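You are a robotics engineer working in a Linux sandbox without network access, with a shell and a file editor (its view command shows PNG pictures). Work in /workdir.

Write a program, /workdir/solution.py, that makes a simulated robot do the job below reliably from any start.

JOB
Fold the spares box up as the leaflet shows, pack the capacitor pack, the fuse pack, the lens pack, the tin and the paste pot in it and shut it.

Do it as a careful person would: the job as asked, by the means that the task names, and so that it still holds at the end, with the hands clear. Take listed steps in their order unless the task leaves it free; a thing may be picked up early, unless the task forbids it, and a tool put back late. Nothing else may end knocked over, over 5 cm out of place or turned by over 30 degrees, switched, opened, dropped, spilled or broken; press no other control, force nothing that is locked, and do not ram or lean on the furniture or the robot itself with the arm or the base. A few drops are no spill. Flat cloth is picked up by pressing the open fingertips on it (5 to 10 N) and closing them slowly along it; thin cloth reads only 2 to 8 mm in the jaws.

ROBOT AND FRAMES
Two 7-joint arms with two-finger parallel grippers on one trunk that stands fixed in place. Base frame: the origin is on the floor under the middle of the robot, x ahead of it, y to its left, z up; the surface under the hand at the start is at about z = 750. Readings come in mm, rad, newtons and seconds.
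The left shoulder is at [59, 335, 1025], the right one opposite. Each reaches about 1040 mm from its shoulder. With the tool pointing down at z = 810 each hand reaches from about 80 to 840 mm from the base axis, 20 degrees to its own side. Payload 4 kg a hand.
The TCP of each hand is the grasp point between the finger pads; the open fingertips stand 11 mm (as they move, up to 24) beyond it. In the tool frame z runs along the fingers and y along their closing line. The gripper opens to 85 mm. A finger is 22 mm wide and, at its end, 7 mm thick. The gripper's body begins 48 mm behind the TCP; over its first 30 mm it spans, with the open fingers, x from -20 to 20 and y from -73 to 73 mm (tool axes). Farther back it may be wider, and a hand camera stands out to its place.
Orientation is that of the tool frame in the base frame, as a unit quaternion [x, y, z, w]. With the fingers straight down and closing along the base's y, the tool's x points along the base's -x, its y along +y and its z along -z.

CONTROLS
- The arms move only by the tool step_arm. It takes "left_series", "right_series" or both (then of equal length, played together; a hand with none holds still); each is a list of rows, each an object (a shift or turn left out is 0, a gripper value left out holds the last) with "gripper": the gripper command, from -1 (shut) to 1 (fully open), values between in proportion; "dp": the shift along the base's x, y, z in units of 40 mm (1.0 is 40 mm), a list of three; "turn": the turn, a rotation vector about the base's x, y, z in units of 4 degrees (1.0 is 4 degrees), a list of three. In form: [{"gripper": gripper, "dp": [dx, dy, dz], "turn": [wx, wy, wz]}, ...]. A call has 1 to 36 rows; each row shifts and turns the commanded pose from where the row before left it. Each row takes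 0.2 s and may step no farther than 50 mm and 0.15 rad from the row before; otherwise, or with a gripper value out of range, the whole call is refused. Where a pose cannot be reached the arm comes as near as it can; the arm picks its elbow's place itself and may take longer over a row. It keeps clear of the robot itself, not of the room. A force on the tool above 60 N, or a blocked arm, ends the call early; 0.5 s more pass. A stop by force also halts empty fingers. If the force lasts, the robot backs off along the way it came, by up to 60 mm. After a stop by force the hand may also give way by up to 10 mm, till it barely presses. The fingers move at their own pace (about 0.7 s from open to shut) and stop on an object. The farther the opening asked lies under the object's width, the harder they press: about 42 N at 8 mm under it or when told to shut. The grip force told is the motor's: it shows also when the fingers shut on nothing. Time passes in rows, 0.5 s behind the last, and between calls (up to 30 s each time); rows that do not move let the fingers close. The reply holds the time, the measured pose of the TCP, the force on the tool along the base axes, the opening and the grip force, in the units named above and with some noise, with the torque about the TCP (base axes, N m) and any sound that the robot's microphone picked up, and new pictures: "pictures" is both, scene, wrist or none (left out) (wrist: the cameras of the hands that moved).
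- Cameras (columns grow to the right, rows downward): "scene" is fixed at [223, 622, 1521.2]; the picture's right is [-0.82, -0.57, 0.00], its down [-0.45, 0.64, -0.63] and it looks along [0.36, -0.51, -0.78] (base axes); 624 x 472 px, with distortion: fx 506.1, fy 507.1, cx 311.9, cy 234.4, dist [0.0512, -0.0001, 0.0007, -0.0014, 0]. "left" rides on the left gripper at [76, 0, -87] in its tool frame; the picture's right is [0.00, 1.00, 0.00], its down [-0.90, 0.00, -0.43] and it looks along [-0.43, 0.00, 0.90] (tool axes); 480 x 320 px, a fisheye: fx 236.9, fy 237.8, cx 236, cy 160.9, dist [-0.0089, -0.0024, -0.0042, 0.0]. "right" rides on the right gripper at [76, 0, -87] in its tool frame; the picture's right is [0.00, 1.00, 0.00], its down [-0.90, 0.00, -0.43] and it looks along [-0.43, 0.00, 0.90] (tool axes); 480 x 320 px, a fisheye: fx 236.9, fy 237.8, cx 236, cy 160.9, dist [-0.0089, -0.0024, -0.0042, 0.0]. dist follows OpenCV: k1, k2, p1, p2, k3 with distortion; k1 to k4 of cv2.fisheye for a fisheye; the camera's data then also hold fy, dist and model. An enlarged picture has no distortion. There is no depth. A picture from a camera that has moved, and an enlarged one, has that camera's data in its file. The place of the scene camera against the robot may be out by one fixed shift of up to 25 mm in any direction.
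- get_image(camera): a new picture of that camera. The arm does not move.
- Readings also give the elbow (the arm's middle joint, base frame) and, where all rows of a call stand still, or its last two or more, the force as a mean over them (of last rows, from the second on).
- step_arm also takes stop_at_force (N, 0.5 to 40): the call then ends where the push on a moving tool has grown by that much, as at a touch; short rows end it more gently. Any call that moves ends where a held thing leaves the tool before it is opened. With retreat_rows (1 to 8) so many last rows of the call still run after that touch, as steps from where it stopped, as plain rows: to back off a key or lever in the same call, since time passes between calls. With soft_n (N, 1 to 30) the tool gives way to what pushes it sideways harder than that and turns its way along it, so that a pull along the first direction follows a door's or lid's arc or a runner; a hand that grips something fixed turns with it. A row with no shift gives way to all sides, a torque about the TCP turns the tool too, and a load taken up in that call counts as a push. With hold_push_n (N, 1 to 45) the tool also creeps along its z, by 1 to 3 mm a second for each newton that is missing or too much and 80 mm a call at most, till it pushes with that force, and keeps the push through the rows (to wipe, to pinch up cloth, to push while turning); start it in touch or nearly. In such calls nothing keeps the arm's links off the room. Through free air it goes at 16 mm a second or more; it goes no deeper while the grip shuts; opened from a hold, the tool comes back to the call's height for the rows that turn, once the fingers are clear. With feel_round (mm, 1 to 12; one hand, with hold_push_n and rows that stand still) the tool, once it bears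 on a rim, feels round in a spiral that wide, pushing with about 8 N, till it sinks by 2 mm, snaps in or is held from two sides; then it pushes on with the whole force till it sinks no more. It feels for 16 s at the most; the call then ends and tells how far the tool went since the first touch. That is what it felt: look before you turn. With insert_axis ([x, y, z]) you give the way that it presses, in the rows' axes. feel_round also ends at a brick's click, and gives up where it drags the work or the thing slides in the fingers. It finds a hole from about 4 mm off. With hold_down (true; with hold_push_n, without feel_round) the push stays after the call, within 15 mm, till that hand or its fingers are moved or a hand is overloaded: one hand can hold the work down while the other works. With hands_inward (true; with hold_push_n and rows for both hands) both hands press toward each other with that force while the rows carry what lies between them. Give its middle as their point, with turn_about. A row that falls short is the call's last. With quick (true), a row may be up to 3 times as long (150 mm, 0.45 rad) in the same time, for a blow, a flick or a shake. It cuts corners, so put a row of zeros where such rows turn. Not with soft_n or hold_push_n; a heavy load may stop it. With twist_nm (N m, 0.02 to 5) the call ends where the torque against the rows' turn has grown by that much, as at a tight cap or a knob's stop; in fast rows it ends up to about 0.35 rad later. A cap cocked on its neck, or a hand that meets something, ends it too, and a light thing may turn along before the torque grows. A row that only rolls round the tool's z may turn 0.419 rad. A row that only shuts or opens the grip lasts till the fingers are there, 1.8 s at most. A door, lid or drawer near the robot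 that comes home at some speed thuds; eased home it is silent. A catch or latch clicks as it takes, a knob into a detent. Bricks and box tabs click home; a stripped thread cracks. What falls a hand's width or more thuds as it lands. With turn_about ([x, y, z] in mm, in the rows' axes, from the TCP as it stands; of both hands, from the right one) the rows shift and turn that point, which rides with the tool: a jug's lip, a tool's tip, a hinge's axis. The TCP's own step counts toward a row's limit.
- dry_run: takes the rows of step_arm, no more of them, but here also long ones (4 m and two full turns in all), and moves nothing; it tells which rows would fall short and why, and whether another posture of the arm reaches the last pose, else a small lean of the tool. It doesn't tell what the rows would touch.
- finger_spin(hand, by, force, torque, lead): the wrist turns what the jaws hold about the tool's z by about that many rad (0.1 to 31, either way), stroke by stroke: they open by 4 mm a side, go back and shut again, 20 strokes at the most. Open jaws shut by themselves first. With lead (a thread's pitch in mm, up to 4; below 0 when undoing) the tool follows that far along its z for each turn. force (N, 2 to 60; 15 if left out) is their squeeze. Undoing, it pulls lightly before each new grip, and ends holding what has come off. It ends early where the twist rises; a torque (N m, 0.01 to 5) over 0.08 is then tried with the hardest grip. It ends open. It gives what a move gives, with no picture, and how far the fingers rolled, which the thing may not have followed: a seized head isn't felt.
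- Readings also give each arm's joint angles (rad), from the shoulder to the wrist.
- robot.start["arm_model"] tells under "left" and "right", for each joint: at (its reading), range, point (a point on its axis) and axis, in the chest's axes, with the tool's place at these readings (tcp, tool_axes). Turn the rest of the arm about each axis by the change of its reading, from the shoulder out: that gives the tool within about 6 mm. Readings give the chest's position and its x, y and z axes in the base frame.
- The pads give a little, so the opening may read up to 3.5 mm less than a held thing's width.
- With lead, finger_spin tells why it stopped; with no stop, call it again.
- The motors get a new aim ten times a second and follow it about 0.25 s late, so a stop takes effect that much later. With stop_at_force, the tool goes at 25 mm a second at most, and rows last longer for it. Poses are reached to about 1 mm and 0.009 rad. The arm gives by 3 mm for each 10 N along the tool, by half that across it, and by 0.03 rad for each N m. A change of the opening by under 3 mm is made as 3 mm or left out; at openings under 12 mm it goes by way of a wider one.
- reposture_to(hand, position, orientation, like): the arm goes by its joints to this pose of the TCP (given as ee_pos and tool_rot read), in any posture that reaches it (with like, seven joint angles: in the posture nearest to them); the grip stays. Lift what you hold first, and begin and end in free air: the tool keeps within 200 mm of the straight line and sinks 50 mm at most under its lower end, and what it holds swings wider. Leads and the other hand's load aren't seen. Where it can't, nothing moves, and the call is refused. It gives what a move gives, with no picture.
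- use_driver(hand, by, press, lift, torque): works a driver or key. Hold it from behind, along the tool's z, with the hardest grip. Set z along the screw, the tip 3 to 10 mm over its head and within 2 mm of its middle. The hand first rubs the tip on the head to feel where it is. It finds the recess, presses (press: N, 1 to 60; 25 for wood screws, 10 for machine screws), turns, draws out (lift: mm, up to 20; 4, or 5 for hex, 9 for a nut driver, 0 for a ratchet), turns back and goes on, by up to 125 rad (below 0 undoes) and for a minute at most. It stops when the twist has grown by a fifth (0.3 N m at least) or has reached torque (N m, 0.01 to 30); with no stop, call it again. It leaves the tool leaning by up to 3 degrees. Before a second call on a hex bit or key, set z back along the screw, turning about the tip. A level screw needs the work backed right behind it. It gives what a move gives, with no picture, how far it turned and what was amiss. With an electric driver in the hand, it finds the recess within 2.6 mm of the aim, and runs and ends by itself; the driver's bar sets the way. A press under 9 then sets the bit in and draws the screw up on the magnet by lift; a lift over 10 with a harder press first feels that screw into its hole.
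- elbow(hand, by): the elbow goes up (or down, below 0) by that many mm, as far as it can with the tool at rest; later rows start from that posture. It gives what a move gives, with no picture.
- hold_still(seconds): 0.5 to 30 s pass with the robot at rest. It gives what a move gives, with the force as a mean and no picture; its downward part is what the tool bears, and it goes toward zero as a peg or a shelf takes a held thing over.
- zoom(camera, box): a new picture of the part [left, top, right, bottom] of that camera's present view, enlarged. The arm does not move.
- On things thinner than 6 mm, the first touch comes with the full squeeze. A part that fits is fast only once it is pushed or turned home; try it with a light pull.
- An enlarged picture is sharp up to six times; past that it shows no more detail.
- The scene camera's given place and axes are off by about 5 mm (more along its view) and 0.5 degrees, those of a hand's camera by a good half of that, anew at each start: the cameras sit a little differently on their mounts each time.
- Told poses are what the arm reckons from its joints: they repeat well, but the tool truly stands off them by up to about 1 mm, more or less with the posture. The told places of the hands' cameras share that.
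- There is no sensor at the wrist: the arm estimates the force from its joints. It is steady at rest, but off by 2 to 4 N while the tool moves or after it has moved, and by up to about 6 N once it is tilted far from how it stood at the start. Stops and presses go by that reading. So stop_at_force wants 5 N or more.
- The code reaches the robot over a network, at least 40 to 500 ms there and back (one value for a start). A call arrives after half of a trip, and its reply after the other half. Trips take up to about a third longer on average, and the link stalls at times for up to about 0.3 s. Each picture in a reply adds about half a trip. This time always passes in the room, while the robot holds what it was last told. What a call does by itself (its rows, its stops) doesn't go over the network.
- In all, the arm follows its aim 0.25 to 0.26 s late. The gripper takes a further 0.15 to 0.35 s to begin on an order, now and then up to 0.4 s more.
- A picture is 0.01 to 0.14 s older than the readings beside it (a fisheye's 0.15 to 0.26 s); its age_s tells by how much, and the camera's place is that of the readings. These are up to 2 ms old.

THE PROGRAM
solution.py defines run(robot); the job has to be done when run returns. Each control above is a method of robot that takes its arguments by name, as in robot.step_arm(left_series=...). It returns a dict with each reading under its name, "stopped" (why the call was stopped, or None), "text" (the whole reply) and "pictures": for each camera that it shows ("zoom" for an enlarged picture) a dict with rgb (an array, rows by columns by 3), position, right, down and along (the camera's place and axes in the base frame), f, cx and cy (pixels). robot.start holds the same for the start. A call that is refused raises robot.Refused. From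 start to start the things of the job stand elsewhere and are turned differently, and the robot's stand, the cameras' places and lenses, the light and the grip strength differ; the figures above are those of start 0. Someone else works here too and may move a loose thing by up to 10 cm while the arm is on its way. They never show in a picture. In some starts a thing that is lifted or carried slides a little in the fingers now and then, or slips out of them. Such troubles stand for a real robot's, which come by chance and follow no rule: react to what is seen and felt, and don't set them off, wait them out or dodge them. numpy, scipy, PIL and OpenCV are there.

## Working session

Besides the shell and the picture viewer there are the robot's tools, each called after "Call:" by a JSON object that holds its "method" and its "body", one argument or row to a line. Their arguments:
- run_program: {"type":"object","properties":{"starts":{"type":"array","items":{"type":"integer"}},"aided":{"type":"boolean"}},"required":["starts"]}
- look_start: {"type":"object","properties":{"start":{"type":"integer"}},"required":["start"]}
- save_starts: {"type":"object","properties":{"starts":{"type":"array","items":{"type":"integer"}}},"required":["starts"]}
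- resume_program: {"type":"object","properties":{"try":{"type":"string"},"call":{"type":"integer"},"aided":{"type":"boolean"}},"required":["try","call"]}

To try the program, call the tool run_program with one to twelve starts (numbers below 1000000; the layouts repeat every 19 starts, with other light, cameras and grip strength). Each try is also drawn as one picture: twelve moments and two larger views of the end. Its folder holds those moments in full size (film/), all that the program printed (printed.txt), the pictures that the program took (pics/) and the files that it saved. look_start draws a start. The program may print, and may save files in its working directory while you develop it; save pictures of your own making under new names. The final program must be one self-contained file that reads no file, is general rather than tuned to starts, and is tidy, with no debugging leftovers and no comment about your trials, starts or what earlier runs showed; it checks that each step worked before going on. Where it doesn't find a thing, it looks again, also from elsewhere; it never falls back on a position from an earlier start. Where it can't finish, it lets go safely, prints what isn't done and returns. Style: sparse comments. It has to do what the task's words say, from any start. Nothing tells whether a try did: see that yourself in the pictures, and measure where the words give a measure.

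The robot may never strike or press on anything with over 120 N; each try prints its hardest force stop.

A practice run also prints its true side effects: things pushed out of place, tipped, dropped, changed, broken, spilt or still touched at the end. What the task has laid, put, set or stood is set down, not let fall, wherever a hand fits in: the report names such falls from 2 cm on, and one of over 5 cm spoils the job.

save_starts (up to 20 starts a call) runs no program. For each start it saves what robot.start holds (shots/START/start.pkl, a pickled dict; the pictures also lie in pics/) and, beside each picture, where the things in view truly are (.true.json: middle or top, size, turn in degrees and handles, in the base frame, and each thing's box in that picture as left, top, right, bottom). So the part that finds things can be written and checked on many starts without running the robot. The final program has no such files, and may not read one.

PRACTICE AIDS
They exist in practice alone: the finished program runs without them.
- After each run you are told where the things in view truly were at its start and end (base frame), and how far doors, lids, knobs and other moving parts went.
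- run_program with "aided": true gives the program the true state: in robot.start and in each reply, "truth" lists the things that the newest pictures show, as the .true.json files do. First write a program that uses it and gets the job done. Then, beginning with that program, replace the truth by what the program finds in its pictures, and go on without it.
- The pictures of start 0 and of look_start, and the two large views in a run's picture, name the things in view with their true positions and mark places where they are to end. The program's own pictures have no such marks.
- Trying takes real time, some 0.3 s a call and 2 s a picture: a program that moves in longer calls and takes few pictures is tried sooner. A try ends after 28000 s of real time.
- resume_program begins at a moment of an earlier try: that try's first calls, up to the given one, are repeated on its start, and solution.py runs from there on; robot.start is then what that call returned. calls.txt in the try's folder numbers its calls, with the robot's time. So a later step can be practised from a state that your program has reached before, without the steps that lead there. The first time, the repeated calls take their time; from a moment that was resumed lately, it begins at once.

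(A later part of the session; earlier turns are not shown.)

Call:
{"method": "run_program", "body": {
  "starts": [512,513,514,515,516,517,518,519,520,521]
}}

```text
start 512: the program ran to its end; ended at 826 s after 408 calls; force stops 0; side effects: none; picture: runs/067_start512/film.png
truly, at the start (base frame, mm): spares box middle [534.0, 122.0, 752.0], turned 28.0 degrees; capacitor pack middle [502.0, -171.0, 767.0], turned 12.0 degrees; spares box inside top [533.0, 123.0, 753.0], turned 28.0 degrees; fuse pack middle [516.0, -343.0, 764.0], turned 19.0 degrees; lens pack middle [554.0, -245.0, 765.0], turned 10.0 degrees; tin middle [489.0, -262.0, 764.0], turned 21.0 degrees; paste pot middle [582.0, -325.0, 766.0], turned 21.0 degrees; spares box back wall middle [490.0, 205.0, 752.0], turned to -0.0 degrees (shut 90.0, open 0.0); spares box front wall middle [578.0, 38.0, 752.0], turned to -0.0 degrees (shut 90.0, open 0.0); spares box left side middle [424.0, 64.0, 752.0], turned to -0.0 degrees (shut 90.0, open 0.0); spares box right side middle [644.0, 179.0, 752.0], turned to 0.0 degrees (shut 90.0, open 0.0); spares box wall top middle [590.0, 15.0, 752.0], turned to 0.0 degrees (shut 90.0, open 0.0); spares box left back ear middle [381.0, 147.0, 752.0], turned to 0.0 degrees (shut 90.0, open 0.0); spares box right back ear middle [600.0, 262.0, 752.0], turned to 0.0 degrees (shut 90.0, open 0.0); spares box inner wall middle [602.0, -7.0, 752.0], turned to 0.0 degrees (shut 90.0, open 0.0); spares box left front ear middle [469.0, -22.0, 752.0], turned to -0.0 degrees (shut 90.0, open 0.0)
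truly, at the end (base frame, mm): spares box inside top [480.0, 94.0, 753.0], turned -21.0 degrees; black parts tray middle [524.0, -253.0, 755.0], turned 15.0 degrees; yellow cloth middle [704.0, 472.0, 772.0], its own corners [[594.0, 441.0, 751.0], [718.0, 435.0, 751.0], [748.0, 552.0, 751.0], [675.0, 418.0, 772.0]], 18% lying open; spares box back wall middle [506.0, 161.0, 774.0], turned to 87.2 degrees (shut 90.0, open 0.0); spares box left side middle [385.0, 129.0, 774.0], turned to 90.2 degrees (shut 90.0, open 0.0); spares box wall top middle [455.0, 29.0, 796.0], turned to 93.3 degrees (shut 90.0, open 0.0)
truly, parts that move: spares box back wall turns from 90 (shut) to 0 (open) degrees: -0 at the start, -0.4 to 90.6 on the way, 87.2 at the end; spares box front wall turns from 90 (shut) to 0 (open) degrees: -0 at the start, -0 to 90.6 on the way, 89.4 at the end; spares box left side turns from 90 (shut) to 0 (open) degrees: -0 at the start, -0 to 156.2 on the way, 90.2 at the end; spares box right side turns from 90 (shut) to 0 (open) degrees: 0 at the start, 0 to 158.7 on the way, 90.7 at the end; spares box wall top turns from 90 (shut) to 0 (open) degrees: 0 at the start, 0 to 99.1 on the way, 93.3 at the end; spares box left back ear turns from 90 (shut) to 0 (open) degrees: 0 at the start, -64 to 160.7 on the way, 89.4 at the end; spares box right back ear turns from 90 (shut) to 0 (open) degrees: 0 at the start, -71.9 to 161.1 on the way, 89.4 at the end; spares box inner wall turns from 90 (shut) to 0 (open) degrees: 0 at the start, 0 to 108.8 on the way, 85.9 at the end

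start 513: the program ran to its end; ended at 760 s after 411 calls; force stops 0; side effects: none; picture: runs/067_start513/film.png
truly, at the start (base frame, mm): spares box middle [537.0, 205.0, 752.0], turned -26.0 degrees; capacitor pack middle [531.0, -96.0, 767.0], turned 90.0 degrees; spares box inside top [538.0, 206.0, 753.0], turned -26.0 degrees; fuse pack middle [702.0, -119.0, 764.0], turned 97.0 degrees; lens pack middle [615.0, -61.0, 765.0], turned 88.0 degrees; tin middle [618.0, -128.0, 764.0], turned 99.0 degrees; paste pot middle [699.0, -50.0, 766.0], turned 99.0 degrees; spares box left side middle [426.0, 259.0, 752.0], turned to 0.0 degrees (shut 90.0, open 0.0); black parts tray middle [616.0, -92.0, 755.0], turned 93.0 degrees; spares box back wall middle [578.0, 290.0, 752.0], turned to -0.0 degrees (shut 90.0, open 0.0); spares box left back ear middle [467.0, 343.0, 752.0], turned to 0.0 degrees (shut 90.0, open 0.0); spares box front wall middle [496.0, 120.0, 752.0], turned to -0.0 degrees (shut 90.0, open 0.0); spares box left front ear middle [384.0, 172.0, 752.0], turned to 0.0 degrees (shut 90.0, open 0.0); spares box wall top middle [485.0, 97.0, 752.0], turned to 0.0 degrees (shut 90.0, open 0.0); spares box inner wall middle [474.0, 74.0, 752.0], turned to 0.0 degrees (shut 90.0, open 0.0); spares box right side middle [649.0, 151.0, 752.0], turned to -0.0 degrees (shut 90.0, open 0.0)
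truly, at the end (base frame, mm): spares box inside top [460.0, 157.0, 753.0], turned -15.0 degrees; spares box left back ear middle [403.0, 241.0, 774.0], turned to 89.4 degrees (shut 90.0, open 0.0); spares box back wall middle [478.0, 226.0, 774.0], turned to 87.2 degrees (shut 90.0, open 0.0); spares box left lid wing middle [367.0, 185.0, 778.0], turned to 92.0 degrees (shut 90.0, open 0.0); spares box left side middle [361.0, 181.0, 774.0], turned to 90.1 degrees (shut 90.0, open 0.0); spares box lid middle [461.0, 162.0, 795.0], turned to 93.8 degrees (shut 90.0, open 0.0); black parts tray middle [616.0, -93.0, 755.0], turned 93.0 degrees; yellow cloth middle [754.0, 572.0, 772.0], its own corners [[644.0, 541.0, 751.0], [767.0, 536.0, 751.0], [798.0, 653.0, 751.0], [725.0, 518.0, 772.0]], 18% lying open
truly, parts that move: spares box left side turns from 90 (shut) to 0 (open) degrees: 0 at the start, 0 to 158.1 on the way, 90.1 at the end; spares box back wall turns from 90 (shut) to 0 (open) degrees: -0 at the start, -0.3 to 90.6 on the way, 87.2 at the end; spares box left back ear turns from 90 (shut) to 0 (open) degrees: 0 at the start, -70.6 to 161.5 on the way, 89.4 at the end; spares box front wall turns from 90 (shut) to 0 (open) degrees: -0 at the start, -0 to 90.6 on the way, 89.4 at the end; spares box left front ear turns from 90 (shut) to 0 (open) degrees: 0 at the start, -70.6 to 156.4 on the way, 89.6 at the end; spares box wall top turns from 90 (shut) to 0 (open) degrees: 0 at the start, 0 to 99 on the way, 85.3 at the end; spares box inner wall turns from 90 (shut) to 0 (open) degrees: 0 at the start, 0 to 108.9 on the way, 93.8 at the end; spares box right side turns from 90 (shut) to 0 (open) degrees: -0 at the start, -0 to 159.6 on the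 way, 90.4 at the end

start 514: the program ran to its end; ended at 316 s after 192 calls; force stops 0; side effects: none; picture: runs/067_start514/film.png
truly, at the start (base frame, mm): spares box middle [515.0, 3.0, 752.0], turned 12.0 degrees; capacitor pack middle [471.0, -404.0, 767.0], turned 168.0 degrees; spares box inside top [515.0, 5.0, 753.0], turned 12.0 degrees; fuse pack middle [529.0, -241.0, 764.0], turned 175.0 degrees; lens pack middle [454.0, -315.0, 765.0], turned 166.0 degrees; tin middle [520.0, -326.0, 764.0], turned 177.0 degrees; paste pot middle [460.0, -230.0, 766.0], turned 177.0 degrees; spares box left side middle [394.0, -23.0, 752.0], turned to 0.0 degrees (shut 90.0, open 0.0); spares box left back ear middle [374.0, 68.0, 752.0], turned to 0.0 degrees (shut 90.0, open 0.0); spares box left front ear middle [415.0, -118.0, 752.0], turned to -0.0 degrees (shut 90.0, open 0.0); spares box back wall middle [495.0, 95.0, 752.0], turned to -0.0 degrees (shut 90.0, open 0.0); spares box left lid wing middle [365.0, 161.0, 752.0], turned to 0.0 degrees (shut 90.0, open 0.0); spares box front wall middle [535.0, -89.0, 752.0], turned to -0.0 degrees (shut 90.0, open 0.0); black parts tray middle [484.0, -320.0, 755.0], turned 171.0 degrees; spares box wall top middle [541.0, -114.0, 752.0], turned to -0.0 degrees (shut 90.0, open 0.0); spares box lid middle [477.0, 182.0, 752.0], turned to -0.0 degrees (shut 90.0, open 0.0)
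truly, at the end (base frame, mm): spares box middle [516.0, 3.0, 752.0], turned 12.0 degrees; capacitor pack middle [471.0, -404.0, 767.0], turned 168.0 degrees; spares box inside top [516.0, 5.0, 753.0], turned 12.0 degrees; fuse pack middle [529.0, -241.0, 764.0], turned 175.0 degrees; lens pack middle [454.0, -315.0, 765.0], turned 166.0 degrees; tin middle [520.0, -326.0, 764.0], turned 177.0 degrees; paste pot middle [460.0, -230.0, 766.0], turned 177.0 degrees; black parts tray middle [484.0, -320.0, 755.0], turned 171.0 degrees; spares box left front ear middle [420.0, -110.0, 775.0], turned to -38.2 degrees (shut 90.0, open 0.0); spares box lid flap middle [460.0, 265.0, 752.0], turned to -0.0 degrees (shut 90.0, open 0.0); spares box inner wall middle [547.0, -139.0, 752.0], turned to -0.0 degrees (shut 90.0, open 0.0); spares box wall top middle [541.0, -114.0, 752.0], turned to -0.0 degrees (shut 90.0, open 0.0); spares box front wall middle [536.0, -89.0, 752.0], turned to 0.0 degrees (shut 90.0, open 0.0); yellow cloth middle [704.0, 422.0, 772.0], its own corners [[594.0, 391.0, 751.0], [717.0, 386.0, 751.0], [748.0, 503.0, 751.0], [675.0, 368.0, 772.0]], 18% lying open; spares box left side middle [418.0, -18.0, 774.0], turned to 92.4 degrees (shut 90.0, open 0.0); spares box lid middle [477.0, 182.0, 752.0], turned to -0.1 degrees (shut 90.0, open 0.0)
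truly, parts that move: spares box left side turns from 90 (shut) to 0 (open) degrees: 0 at the start, 0 to 158.2 on the way, 92.4 at the end; spares box left back ear turns from 90 (shut) to 0 (open) degrees: 0 at the start, -70.3 to 0 on the way, -38.2 at the end; spares box left front ear turns from 90 (shut) to 0 (open) degrees: -0 at the start, -70.3 to -0 on the way, -38.2 at the end; spares box back wall turns from 90 (shut) to 0 (open) degrees: -0 at the start, -0 to 0.1 on the way, 0 at the end; spares box left lid wing turns from 90 (shut) to 0 (open) degrees: 0 at the start, 0 to 0 on the way, -0 at the end; spares box front wall turns from 90 (shut) to 0 (open) degrees: -0 at the start, -0 to -0 on the way, 0 at the end; spares box wall top turns from 90 (shut) to 0 (open) degrees: -0 at the start, -0 to -0 on the way, -0 at the end; spares box lid turns from 90 (shut) to 0 (open) degrees: -0 at the start, -0.1 to -0 on the way, -0.1 at the end
Stopped: the box is not where it was. Not done: raising the sides, folding the front ears in, raising the front wall, rolling the front wall over, putting the tabs in their slots, folding the back ears in, raising the back wall, folding the wings and the flap, letting the lid up, packing the capacitor pack, packing the fuse pack, packing the lens pack, packing the tin, packing the paste pot, checking the packing, shutting the lid

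start 515: the program ran to its end; ended at 704 s after 367 calls; force stops 0; side effects: none; picture: runs/067_start515/film.png
truly, at the start (base frame, mm): spares box middle [338.0, 40.0, 752.0], turned -99.0 degrees; capacitor pack middle [493.0, -219.0, 767.0], turned -62.0 degrees; spares box inside top [340.0, 40.0, 753.0], turned -99.0 degrees; fuse pack middle [330.0, -279.0, 764.0], turned -55.0 degrees; lens pack middle [435.0, -289.0, 765.0], turned -64.0 degrees; tin middle [401.0, -231.0, 764.0], turned -53.0 degrees; paste pot middle [366.0, -338.0, 766.0], turned -53.0 degrees; spares box back wall middle [431.0, 26.0, 752.0], turned to -0.0 degrees (shut 90.0, open 0.0); spares box right side middle [319.0, -83.0, 752.0], turned to 0.0 degrees (shut 90.0, open 0.0); spares box right back ear middle [412.0, -96.0, 752.0], turned to 0.0 degrees (shut 90.0, open 0.0); spares box lid middle [519.0, 13.0, 752.0], turned to -0.0 degrees (shut 90.0, open 0.0); spares box front wall middle [245.0, 54.0, 752.0], turned to -0.0 degrees (shut 90.0, open 0.0); spares box right lid wing middle [505.0, -100.0, 752.0], turned to 0.0 degrees (shut 90.0, open 0.0); spares box right front ear middle [224.0, -68.0, 752.0], turned to -0.0 degrees (shut 90.0, open 0.0); spares box left side middle [356.0, 163.0, 752.0], turned to 0.0 degrees (shut 90.0, open 0.0); spares box wall top middle [219.0, 58.0, 752.0], turned to -0.0 degrees (shut 90.0, open 0.0)
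truly, at the end (base frame, mm): spares box middle [464.0, 108.0, 752.0], turned -16.0 degrees; capacitor pack middle [493.0, -219.0, 767.0], turned -62.0 degrees; spares box inside top [465.0, 110.0, 753.0], turned -16.0 degrees; fuse pack middle [330.0, -279.0, 764.0], turned -55.0 degrees; lens pack middle [435.0, -289.0, 765.0], turned -64.0 degrees; tin middle [401.0, -231.0, 764.0], turned -53.0 degrees; paste pot middle [366.0, -338.0, 766.0], turned -53.0 degrees; spares box lid flap middle [533.0, 343.0, 845.0], turned to 1.2 degrees (shut 90.0, open 0.0); spares box left lid wing middle [417.0, 294.0, 820.0], turned to 90.2 degrees (shut 90.0, open 0.0); black parts tray middle [419.0, -262.0, 755.0], turned -59.0 degrees; spares box lid middle [512.0, 272.0, 804.0], turned to 2.1 degrees (shut 90.0, open 0.0); yellow cloth middle [652.0, 421.0, 769.0], its own corners [[535.0, 396.0, 751.0], [667.0, 385.0, 751.0], [698.0, 504.0, 751.0], [633.0, 362.0, 756.0]], 19% lying open; spares box right lid wing middle [604.0, 239.0, 820.0], turned to 88.5 degrees (shut 90.0, open 0.0); spares box left back ear middle [411.0, 198.0, 774.0], turned to 84.4 degrees (shut 90.0, open 0.0); spares box back wall middle [490.0, 197.0, 762.0], turned to 26.6 degrees (shut 90.0, open 0.0); spares box left side middle [367.0, 137.0, 774.0], turned to 90.3 degrees (shut 90.0, open 0.0)
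truly, parts that move: spares box back wall turns from 90 (shut) to 0 (open) degrees: -0 at the start, -0.2 to 79.1 on the way, 26.6 at the end; spares box right side turns from 90 (shut) to 0 (open) degrees: 0 at the start, 0 to 159.2 on the way, 90.2 at the end; spares box right back ear turns from 90 (shut) to 0 (open) degrees: 0 at the start, -73.6 to 161.4 on the way, 84.2 at the end; spares box lid turns from 90 (shut) to 0 (open) degrees: -0 at the start, -0.1 to 18.4 on the way, 2.1 at the end; spares box front wall turns from 90 (shut) to 0 (open) degrees: -0 at the start, -0 to 90.6 on the way, 89.4 at the end; spares box right lid wing turns from 90 (shut) to 0 (open) degrees: 0 at the start, 0 to 151.4 on the way, 88.5 at the end; spares box right front ear turns from 90 (shut) to 0 (open) degrees: -0 at the start, -73.6 to 160.3 on the way, 89.6 at the end; spares box left side turns from 90 (shut) to 0 (open) degrees: 0 at the start, 0 to 157.5 on the way, 90.3 at the end
Stopped: a finger came down on something. Not done: folding the wings and the flap, letting the lid up, packing the capacitor pack, packing the fuse pack, packing the lens pack, packing the tin, packing the paste pot, checking the packing, shutting the lid

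start 516: the program ran to its end; ended at 829 s after 408 calls; force stops 0; side effects: none; picture: runs/067_start516/film.png
truly, at the start (base frame, mm): spares box middle [343.0, 129.0, 752.0], turned -94.0 degrees; capacitor pack middle [403.0, -184.0, 767.0], turned 104.0 degrees; spares box inside top [344.0, 129.0, 753.0], turned -94.0 degrees; fuse pack middle [575.0, -163.0, 764.0], turned 111.0 degrees; lens pack middle [475.0, -129.0, 765.0], turned 102.0 degrees; tin middle [495.0, -193.0, 764.0], turned 113.0 degrees; paste pot middle [554.0, -97.0, 766.0], turned 113.0 degrees; spares box lid middle [525.0, 115.0, 752.0], turned to 0.0 degrees (shut 90.0, open 0.0); spares box left lid wing middle [537.0, 228.0, 752.0], turned to 0.0 degrees (shut 90.0, open 0.0); spares box back wall middle [437.0, 122.0, 752.0], turned to -0.0 degrees (shut 90.0, open 0.0); spares box lid flap middle [610.0, 108.0, 752.0], turned to 0.0 degrees (shut 90.0, open 0.0); spares box left back ear middle [446.0, 245.0, 752.0], turned to 0.0 degrees (shut 90.0, open 0.0); black parts tray middle [484.0, -159.0, 755.0], turned 107.0 degrees; spares box right lid wing middle [519.0, 1.0, 752.0], turned to 0.0 degrees (shut 90.0, open 0.0); spares box left side middle [352.0, 253.0, 752.0], turned to 0.0 degrees (shut 90.0, open 0.0); spares box right back ear middle [426.0, -2.0, 752.0], turned to 0.0 degrees (shut 90.0, open 0.0)
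truly, at the end (base frame, mm): spares box inside top [466.0, 117.0, 753.0], turned -16.0 degrees; black parts tray middle [484.0, -159.0, 755.0], turned 107.0 degrees; yellow cloth middle [654.0, 522.0, 772.0], its own corners [[544.0, 491.0, 751.0], [667.0, 486.0, 751.0], [698.0, 603.0, 751.0], [625.0, 468.0, 772.0]], 18% lying open; spares box back wall middle [485.0, 185.0, 774.0], turned to 87.2 degrees (shut 90.0, open 0.0); spares box left lid wing middle [373.0, 146.0, 779.0], turned to 90.6 degrees (shut 90.0, open 0.0); spares box left side middle [368.0, 143.0, 774.0], turned to 91.1 degrees (shut 90.0, open 0.0); spares box lid middle [467.0, 122.0, 796.0], turned to 93.1 degrees (shut 90.0, open 0.0)
truly, parts that move: spares box lid turns from 90 (shut) to 0 (open) degrees: 0 at the start, -0.1 to 93.1 on the way, 93.1 at the end; spares box left lid wing turns from 90 (shut) to 0 (open) degrees: 0 at the start, 0 to 155.5 on the way, 90.6 at the end; spares box back wall turns from 90 (shut) to 0 (open) degrees: -0 at the start, -0.2 to 90.6 on the way, 87.2 at the end; spares box lid flap turns from 90 (shut) to 0 (open) degrees: 0 at the start, -1.2 to 101.1 on the way, 86.2 at the end; spares box left back ear turns from 90 (shut) to 0 (open) degrees: 0 at the start, -69.4 to 164.1 on the way, 89.4 at the end; spares box right lid wing turns from 90 (shut) to 0 (open) degrees: 0 at the start, 0 to 156.8 on the way, 91.1 at the end; spares box left side turns from 90 (shut) to 0 (open) degrees: 0 at the start, 0 to 157.9 on the way, 91.1 at the end; spares box right back ear turns from 90 (shut) to 0 (open) degrees: 0 at the start, -68.6 to 161.7 on the way, 89.4 at the end

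start 517: the program ran to its end; ended at 698 s after 430 calls; force stops 0; side effects: none; picture: runs/067_start517/film.png
truly, at the start (base frame, mm): spares box middle [565.0, 217.0, 752.0], turned -49.0 degrees; capacitor pack middle [625.0, -63.0, 767.0], turned -16.0 degrees; spares box inside top [566.0, 218.0, 753.0], turned -49.0 degrees; fuse pack middle [555.0, -222.0, 764.0], turned -9.0 degrees; lens pack middle [635.0, -153.0, 765.0], turned -18.0 degrees; tin middle [570.0, -138.0, 764.0], turned -7.0 degrees; paste pot middle [622.0, -238.0, 766.0], turned -7.0 degrees; spares box inner wall middle [455.0, 122.0, 752.0], turned to 0.0 degrees (shut 90.0, open 0.0); spares box wall top middle [474.0, 139.0, 752.0], turned to 0.0 degrees (shut 90.0, open 0.0); spares box front wall middle [494.0, 156.0, 752.0], turned to -0.0 degrees (shut 90.0, open 0.0); spares box left front ear middle [411.0, 248.0, 752.0], turned to 0.0 degrees (shut 90.0, open 0.0); spares box right front ear middle [573.0, 60.0, 752.0], turned to -0.0 degrees (shut 90.0, open 0.0); spares box left side middle [484.0, 311.0, 752.0], turned to 0.0 degrees (shut 90.0, open 0.0); black parts tray middle [605.0, -146.0, 755.0], turned -13.0 degrees; spares box right side middle [646.0, 123.0, 752.0], turned to -0.0 degrees (shut 90.0, open 0.0); spares box back wall middle [636.0, 279.0, 752.0], turned to 0.0 degrees (shut 90.0, open 0.0)
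truly, at the end (base frame, mm): spares box inside top [484.0, 136.0, 753.0], turned -30.0 degrees; black parts tray middle [605.0, -146.0, 755.0], turned -13.0 degrees; spares box left lid wing middle [402.0, 187.0, 779.0], turned to 90.2 degrees (shut 90.0, open 0.0); spares box left side middle [395.0, 185.0, 774.0], turned to 89.2 degrees (shut 90.0, open 0.0); spares box back wall middle [520.0, 197.0, 774.0], turned to 87.2 degrees (shut 90.0, open 0.0); spares box lid middle [487.0, 140.0, 796.0], turned to 93.1 degrees (shut 90.0, open 0.0); yellow cloth middle [754.0, 572.0, 772.0], its own corners [[644.0, 541.0, 751.0], [768.0, 535.0, 751.0], [798.0, 652.0, 751.0], [725.0, 518.0, 772.0]], 18% lying open
truly, parts that move: spares box inner wall turns from 90 (shut) to 0 (open) degrees: 0 at the start, 0 to 109.6 on the way, 91.6 at the end; spares box wall top turns from 90 (shut) to 0 (open) degrees: 0 at the start, 0 to 98.6 on the way, 88.6 at the end; spares box front wall turns from 90 (shut) to 0 (open) degrees: -0 at the start, -0 to 90.6 on the way, 89.4 at the end; spares box left front ear turns from 90 (shut) to 0 (open) degrees: 0 at the start, -71.2 to 155.6 on the way, 89.6 at the end; spares box right front ear turns from 90 (shut) to 0 (open) degrees: -0 at the start, -71.3 to 156.1 on the way, 89.6 at the end; spares box left side turns from 90 (shut) to 0 (open) degrees: 0 at the start, 0 to 158.4 on the way, 89.2 at the end; spares box right side turns from 90 (shut) to 0 (open) degrees: -0 at the start, -0 to 158.5 on the way, 90.2 at the end; spares box back wall turns from 90 (shut) to 0 (open) degrees: 0 at the start, -0.2 to 90.6 on the way, 87.2 at the end

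start 518: the program ran to its end; ended at 705 s after 403 calls; force stops 0; side effects: none; picture: runs/067_start518/film.png
truly, at the start (base frame, mm): spares box middle [378.0, 228.0, 752.0], turned -83.0 degrees; capacitor pack middle [455.0, -95.0, 767.0], turned 54.0 degrees; spares box inside top [380.0, 228.0, 753.0], turned -83.0 degrees; fuse pack middle [581.0, -213.0, 764.0], turned 61.0 degrees; lens pack middle [543.0, -115.0, 765.0], turned 52.0 degrees; tin middle [507.0, -171.0, 764.0], turned 63.0 degrees; paste pot middle [618.0, -155.0, 766.0], turned 63.0 degrees; spares box back wall middle [472.0, 240.0, 752.0], turned to -0.0 degrees (shut 90.0, open 0.0); spares box lid middle [560.0, 251.0, 752.0], turned to -0.0 degrees (shut 90.0, open 0.0); spares box right back ear middle [487.0, 117.0, 752.0], turned to 0.0 degrees (shut 90.0, open 0.0); spares box right lid wing middle [578.0, 139.0, 752.0], turned to 0.0 degrees (shut 90.0, open 0.0); spares box left back ear middle [455.0, 363.0, 752.0], turned to 0.0 degrees (shut 90.0, open 0.0); spares box left lid wing middle [548.0, 365.0, 752.0], turned to 0.0 degrees (shut 90.0, open 0.0); spares box lid flap middle [644.0, 262.0, 752.0], turned to -0.0 degrees (shut 90.0, open 0.0); spares box right side middle [394.0, 105.0, 752.0], turned to 0.0 degrees (shut 90.0, open 0.0); black parts tray middle [526.0, -141.0, 755.0], turned 57.0 degrees
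truly, at the end (base frame, mm): spares box inside top [442.0, 170.0, 753.0], turned -11.0 degrees; black parts tray middle [526.0, -141.0, 755.0], turned 57.0 degrees; spares box back wall middle [455.0, 239.0, 774.0], turned to 87.2 degrees (shut 90.0, open 0.0); yellow cloth middle [654.0, 572.0, 772.0], its own corners [[544.0, 541.0, 751.0], [667.0, 536.0, 751.0], [698.0, 653.0, 751.0], [625.0, 518.0, 772.0]], 18% lying open; spares box left lid wing middle [348.0, 190.0, 779.0], turned to 92.2 degrees (shut 90.0, open 0.0); spares box lid middle [443.0, 175.0, 796.0], turned to 93.4 degrees (shut 90.0, open 0.0); spares box left side middle [342.0, 187.0, 774.0], turned to 89.7 degrees (shut 90.0, open 0.0); spares box right lid wing middle [538.0, 155.0, 779.0], turned to 90.7 degrees (shut 90.0, open 0.0); spares box right side middle [541.0, 149.0, 774.0], turned to 90.2 degrees (shut 90.0, open 0.0)
truly, parts that move: spares box back wall turns from 90 (shut) to 0 (open) degrees: -0 at the start, -0.3 to 90.6 on the way, 87.2 at the end; spares box lid turns from 90 (shut) to 0 (open) degrees: -0 at the start, -0.1 to 93.4 on the way, 93.4 at the end; spares box right back ear turns from 90 (shut) to 0 (open) degrees: 0 at the start, -71.8 to 163.2 on the way, 89.4 at the end; spares box right lid wing turns from 90 (shut) to 0 (open) degrees: 0 at the start, 0 to 155.7 on the way, 90.7 at the end; spares box left back ear turns from 90 (shut) to 0 (open) degrees: 0 at the start, -70.4 to 160.6 on the way, 89.4 at the end; spares box left lid wing turns from 90 (shut) to 0 (open) degrees: 0 at the start, 0 to 158.5 on the way, 92.2 at the end; spares box lid flap turns from 90 (shut) to 0 (open) degrees: -0 at the start, -1 to 99.8 on the way, 85.9 at the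 end; spares box right side turns from 90 (shut) to 0 (open) degrees: 0 at the start, 0 to 158.7 on the way, 90.2 at the end

start 519: the program ran to its end; ended at 696 s after 411 calls; force stops 0; side effects: none; picture: runs/067_start519/film.png
truly, at the start (base frame, mm): spares box middle [476.0, 196.0, 752.0], turned -31.0 degrees; capacitor pack middle [591.0, -153.0, 767.0], turned -105.0 degrees; spares box inside top [477.0, 198.0, 753.0], turned -31.0 degrees; fuse pack middle [431.0, -88.0, 764.0], turned -98.0 degrees; lens pack middle [502.0, -166.0, 765.0], turned -107.0 degrees; tin middle [515.0, -101.0, 764.0], turned -96.0 degrees; paste pot middle [417.0, -156.0, 766.0], turned -96.0 degrees; spares box right side middle [582.0, 131.0, 752.0], turned to -0.0 degrees (shut 90.0, open 0.0); spares box front wall middle [427.0, 116.0, 752.0], turned to -0.0 degrees (shut 90.0, open 0.0); spares box back wall middle [525.0, 277.0, 752.0], turned to -0.0 degrees (shut 90.0, open 0.0); spares box right front ear middle [532.0, 49.0, 752.0], turned to -0.0 degrees (shut 90.0, open 0.0); spares box right back ear middle [631.0, 212.0, 752.0], turned to 0.0 degrees (shut 90.0, open 0.0); spares box wall top middle [414.0, 94.0, 752.0], turned to 0.0 degrees (shut 90.0, open 0.0); spares box inner wall middle [400.0, 72.0, 752.0], turned to 0.0 degrees (shut 90.0, open 0.0); spares box left side middle [370.0, 261.0, 752.0], turned to 0.0 degrees (shut 90.0, open 0.0); black parts tray middle [508.0, -136.0, 755.0], turned -102.0 degrees
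truly, at the end (base frame, mm): spares box middle [460.0, 147.0, 752.0], turned -40.0 degrees; spares box inside top [461.0, 149.0, 753.0], turned -40.0 degrees; spares box left back ear middle [446.0, 249.0, 774.0], turned to 89.4 degrees (shut 90.0, open 0.0); black parts tray middle [508.0, -136.0, 755.0], turned -102.0 degrees; spares box left lid wing middle [389.0, 213.0, 779.0], turned to 92.7 degrees (shut 90.0, open 0.0); spares box left side middle [382.0, 213.0, 774.0], turned to 89.6 degrees (shut 90.0, open 0.0); spares box back wall middle [507.0, 203.0, 774.0], turned to 87.2 degrees (shut 90.0, open 0.0); yellow cloth middle [704.0, 522.0, 772.0], its own corners [[594.0, 491.0, 751.0], [717.0, 486.0, 751.0], [748.0, 603.0, 751.0], [675.0, 468.0, 772.0]], 18% lying open; spares box lid middle [464.0, 153.0, 796.0], turned to 93.1 degrees (shut 90.0, open 0.0)
truly, parts that move: spares box right side turns from 90 (shut) to 0 (open) degrees: -0 at the start, -0 to 159.2 on the way, 90.1 at the end; spares box front wall turns from 90 (shut) to 0 (open) degrees: -0 at the start, -0 to 90.6 on the way, 89.4 at the end; spares box back wall turns from 90 (shut) to 0 (open) degrees: -0 at the start, -0.1 to 90.6 on the way, 87.2 at the end; spares box right front ear turns from 90 (shut) to 0 (open) degrees: -0 at the start, -73.5 to 156.2 on the way, 89.6 at the end; spares box right back ear turns from 90 (shut) to 0 (open) degrees: 0 at the start, -73.5 to 161.5 on the way, 89.4 at the end; spares box wall top turns from 90 (shut) to 0 (open) degrees: 0 at the start, 0 to 99.2 on the way, 87.3 at the end; spares box inner wall turns from 90 (shut) to 0 (open) degrees: 0 at the start, 0 to 108.7 on the way, 92.1 at the end; spares box left side turns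 from 90 (shut) to 0 (open) degrees: 0 at the start, 0 to 156.7 on the way, 89.6 at the end

start 520: the program ran to its end; ended at 739 s after 405 calls; force stops 0; side effects: none; picture: runs/067_start520/film.png
truly, at the start (base frame, mm): spares box middle [541.0, 219.0, 752.0], turned -67.0 degrees; capacitor pack middle [548.0, -220.0, 767.0], turned 122.0 degrees; spares box inside top [542.0, 220.0, 753.0], turned -67.0 degrees; fuse pack middle [705.0, -146.0, 764.0], turned 129.0 degrees; lens pack middle [600.0, -145.0, 765.0], turned 120.0 degrees; tin middle [639.0, -200.0, 764.0], turned 131.0 degrees; paste pot middle [665.0, -90.0, 766.0], turned 131.0 degrees; spares box front wall middle [454.0, 183.0, 752.0], turned to -0.0 degrees (shut 90.0, open 0.0); spares box wall top middle [430.0, 173.0, 752.0], turned to 0.0 degrees (shut 90.0, open 0.0); spares box right side middle [588.0, 104.0, 752.0], turned to 0.0 degrees (shut 90.0, open 0.0); spares box right front ear middle [499.0, 67.0, 752.0], turned to -0.0 degrees (shut 90.0, open 0.0); spares box inner wall middle [406.0, 163.0, 752.0], turned to 0.0 degrees (shut 90.0, open 0.0); spares box back wall middle [628.0, 255.0, 752.0], turned to 0.0 degrees (shut 90.0, open 0.0); black parts tray middle [618.0, -170.0, 755.0], turned 125.0 degrees; spares box right back ear middle [675.0, 141.0, 752.0], turned to 0.0 degrees (shut 90.0, open 0.0); spares box left side middle [493.0, 334.0, 752.0], turned to 0.0 degrees (shut 90.0, open 0.0)
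truly, at the end (base frame, mm): spares box inside top [479.0, 93.0, 753.0], turned -20.0 degrees; black parts tray middle [618.0, -170.0, 755.0], turned 125.0 degrees; spares box back wall middle [503.0, 160.0, 774.0], turned to 87.2 degrees (shut 90.0, open 0.0); spares box left lid wing middle [389.0, 128.0, 779.0], turned to 91.7 degrees (shut 90.0, open 0.0); spares box wall top middle [455.0, 27.0, 797.0], turned to 90.1 degrees (shut 90.0, open 0.0); yellow cloth middle [754.0, 572.0, 772.0], its own corners [[644.0, 541.0, 751.0], [767.0, 536.0, 751.0], [798.0, 653.0, 751.0], [725.0, 518.0, 772.0]], 18% lying open; spares box left side middle [383.0, 126.0, 774.0], turned to 90.3 degrees (shut 90.0, open 0.0); spares box front wall middle [454.0, 24.0, 774.0], turned to 89.4 degrees (shut 90.0, open 0.0)
truly, parts that move: spares box front wall turns from 90 (shut) to 0 (open) degrees: -0 at the start, -0 to 90.6 on the way, 89.4 at the end; spares box wall top turns from 90 (shut) to 0 (open) degrees: 0 at the start, 0 to 99 on the way, 90.1 at the end; spares box right side turns from 90 (shut) to 0 (open) degrees: 0 at the start, 0 to 158.9 on the way, 90.1 at the end; spares box right front ear turns from 90 (shut) to 0 (open) degrees: -0 at the start, -72.7 to 159.5 on the way, 89.6 at the end; spares box inner wall turns from 90 (shut) to 0 (open) degrees: 0 at the start, 0 to 109.7 on the way, 89.4 at the end; spares box back wall turns from 90 (shut) to 0 (open) degrees: 0 at the start, -0.3 to 90.6 on the way, 87.2 at the end; spares box right back ear turns from 90 (shut) to 0 (open) degrees: 0 at the start, -72.7 to 161.6 on the way, 89.4 at the end; spares box left side turns from 90 (shut) to 0 (open) degrees: 0 at the start, 0 to 158.6 on the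 way, 90.3 at the end

start 521: the program ran to its end; ended at 677 s after 411 calls; force stops 0; side effects: none; picture: runs/067_start521/film.png
truly, at the start (base frame, mm): spares box middle [543.0, 195.0, 752.0], turned -102.0 degrees; capacitor pack middle [461.0, -104.0, 767.0], turned 93.0 degrees; spares box inside top [545.0, 195.0, 753.0], turned -102.0 degrees; fuse pack middle [634.0, -116.0, 764.0], turned 100.0 degrees; lens pack middle [542.0, -64.0, 765.0], turned 91.0 degrees; tin middle [550.0, -130.0, 764.0], turned 102.0 degrees; paste pot middle [626.0, -47.0, 766.0], turned 102.0 degrees; black parts tray middle [546.0, -94.0, 755.0], turned 96.0 degrees; spares box front wall middle [451.0, 214.0, 752.0], turned to -0.0 degrees (shut 90.0, open 0.0); spares box wall top middle [426.0, 220.0, 752.0], turned to -0.0 degrees (shut 90.0, open 0.0); spares box left front ear middle [474.0, 336.0, 752.0], turned to -0.0 degrees (shut 90.0, open 0.0); spares box inner wall middle [401.0, 225.0, 752.0], turned to 0.0 degrees (shut 90.0, open 0.0); spares box left side middle [569.0, 316.0, 752.0], turned to 0.0 degrees (shut 90.0, open 0.0); spares box right front ear middle [423.0, 93.0, 752.0], turned to -0.0 degrees (shut 90.0, open 0.0); spares box back wall middle [636.0, 175.0, 752.0], turned to -0.0 degrees (shut 90.0, open 0.0); spares box left back ear middle [660.0, 297.0, 752.0], turned to 0.0 degrees (shut 90.0, open 0.0)
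truly, at the end (base frame, mm): spares box inside top [460.0, 158.0, 753.0], turned -16.0 degrees; spares box back wall middle [479.0, 226.0, 774.0], turned to 87.3 degrees (shut 90.0, open 0.0); black parts tray middle [546.0, -94.0, 755.0], turned 96.0 degrees; spares box left side middle [362.0, 184.0, 774.0], turned to 90.1 degrees (shut 90.0, open 0.0); spares box lid middle [462.0, 163.0, 795.0], turned to 94.0 degrees (shut 90.0, open 0.0); yellow cloth middle [754.0, 572.0, 772.0], its own corners [[644.0, 541.0, 751.0], [768.0, 535.0, 751.0], [798.0, 652.0, 751.0], [725.0, 518.0, 772.0]], 18% lying open
truly, parts that move: spares box front wall turns from 90 (shut) to 0 (open) degrees: -0 at the start, -0 to 90.6 on the way, 89.3 at the end; spares box wall top turns from 90 (shut) to 0 (open) degrees: -0 at the start, -0 to 98.9 on the way, 90.5 at the end; spares box left front ear turns from 90 (shut) to 0 (open) degrees: -0 at the start, -75.3 to 156.5 on the way, 89.6 at the end; spares box inner wall turns from 90 (shut) to 0 (open) degrees: 0 at the start, 0 to 109.1 on the way, 88.6 at the end; spares box left side turns from 90 (shut) to 0 (open) degrees: 0 at the start, 0 to 159.7 on the way, 90.1 at the end; spares box right front ear turns from 90 (shut) to 0 (open) degrees: -0 at the start, -74.8 to 155.5 on the way, 89.6 at the end; spares box back wall turns from 90 (shut) to 0 (open) degrees: -0 at the start, -0.4 to 90.6 on the way, 87.3 at the end; spares box left back ear turns from 90 (shut) to 0 (open) degrees: 0 at the start, -75.3 to 162.6 on the way, 89.4 at the end
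```

```bash
cd /workdir; ls runs/067_start514/pics | grep png | wc -l; python3 - <<'E'
import glob,cv2,numpy as np
f=sorted(glob.glob('/workdir/runs/067_start514/pics/*.png')); print([x.split('/')[-1][:-4] for x in f][:24])
g=sorted(glob.glob('/workdir/runs/067_start515/pics/*_left.png'))
sel=[x for x in f if 'scene' not in x][8:14]+g[-3:]
ims=[]
for x in sel:
    im=cv2.imread(x); cv2.putText(im,x.split('_start')[1].replace('/pics/',' ')[:-4],(4,14),0,.5,(0,255,255),1); ims.append(im)
cv2.imwrite('/workdir/tmp/a.png',np.vstack([np.hstack(ims[i:i+3]) for i in (0,3,6)]))
E
```

```text
63
['000_left', '000_right', '000_scene', '006_left', '007_right', '012_left', '013_right', '019_left', '020_right', '025_left', '026_right', '030_left', '031_right', '035_left', '036_right', '041_left', '042_right', '047_left', '048_right', '053_left', '054_right', '065_left', '066_right', '070_left']
```

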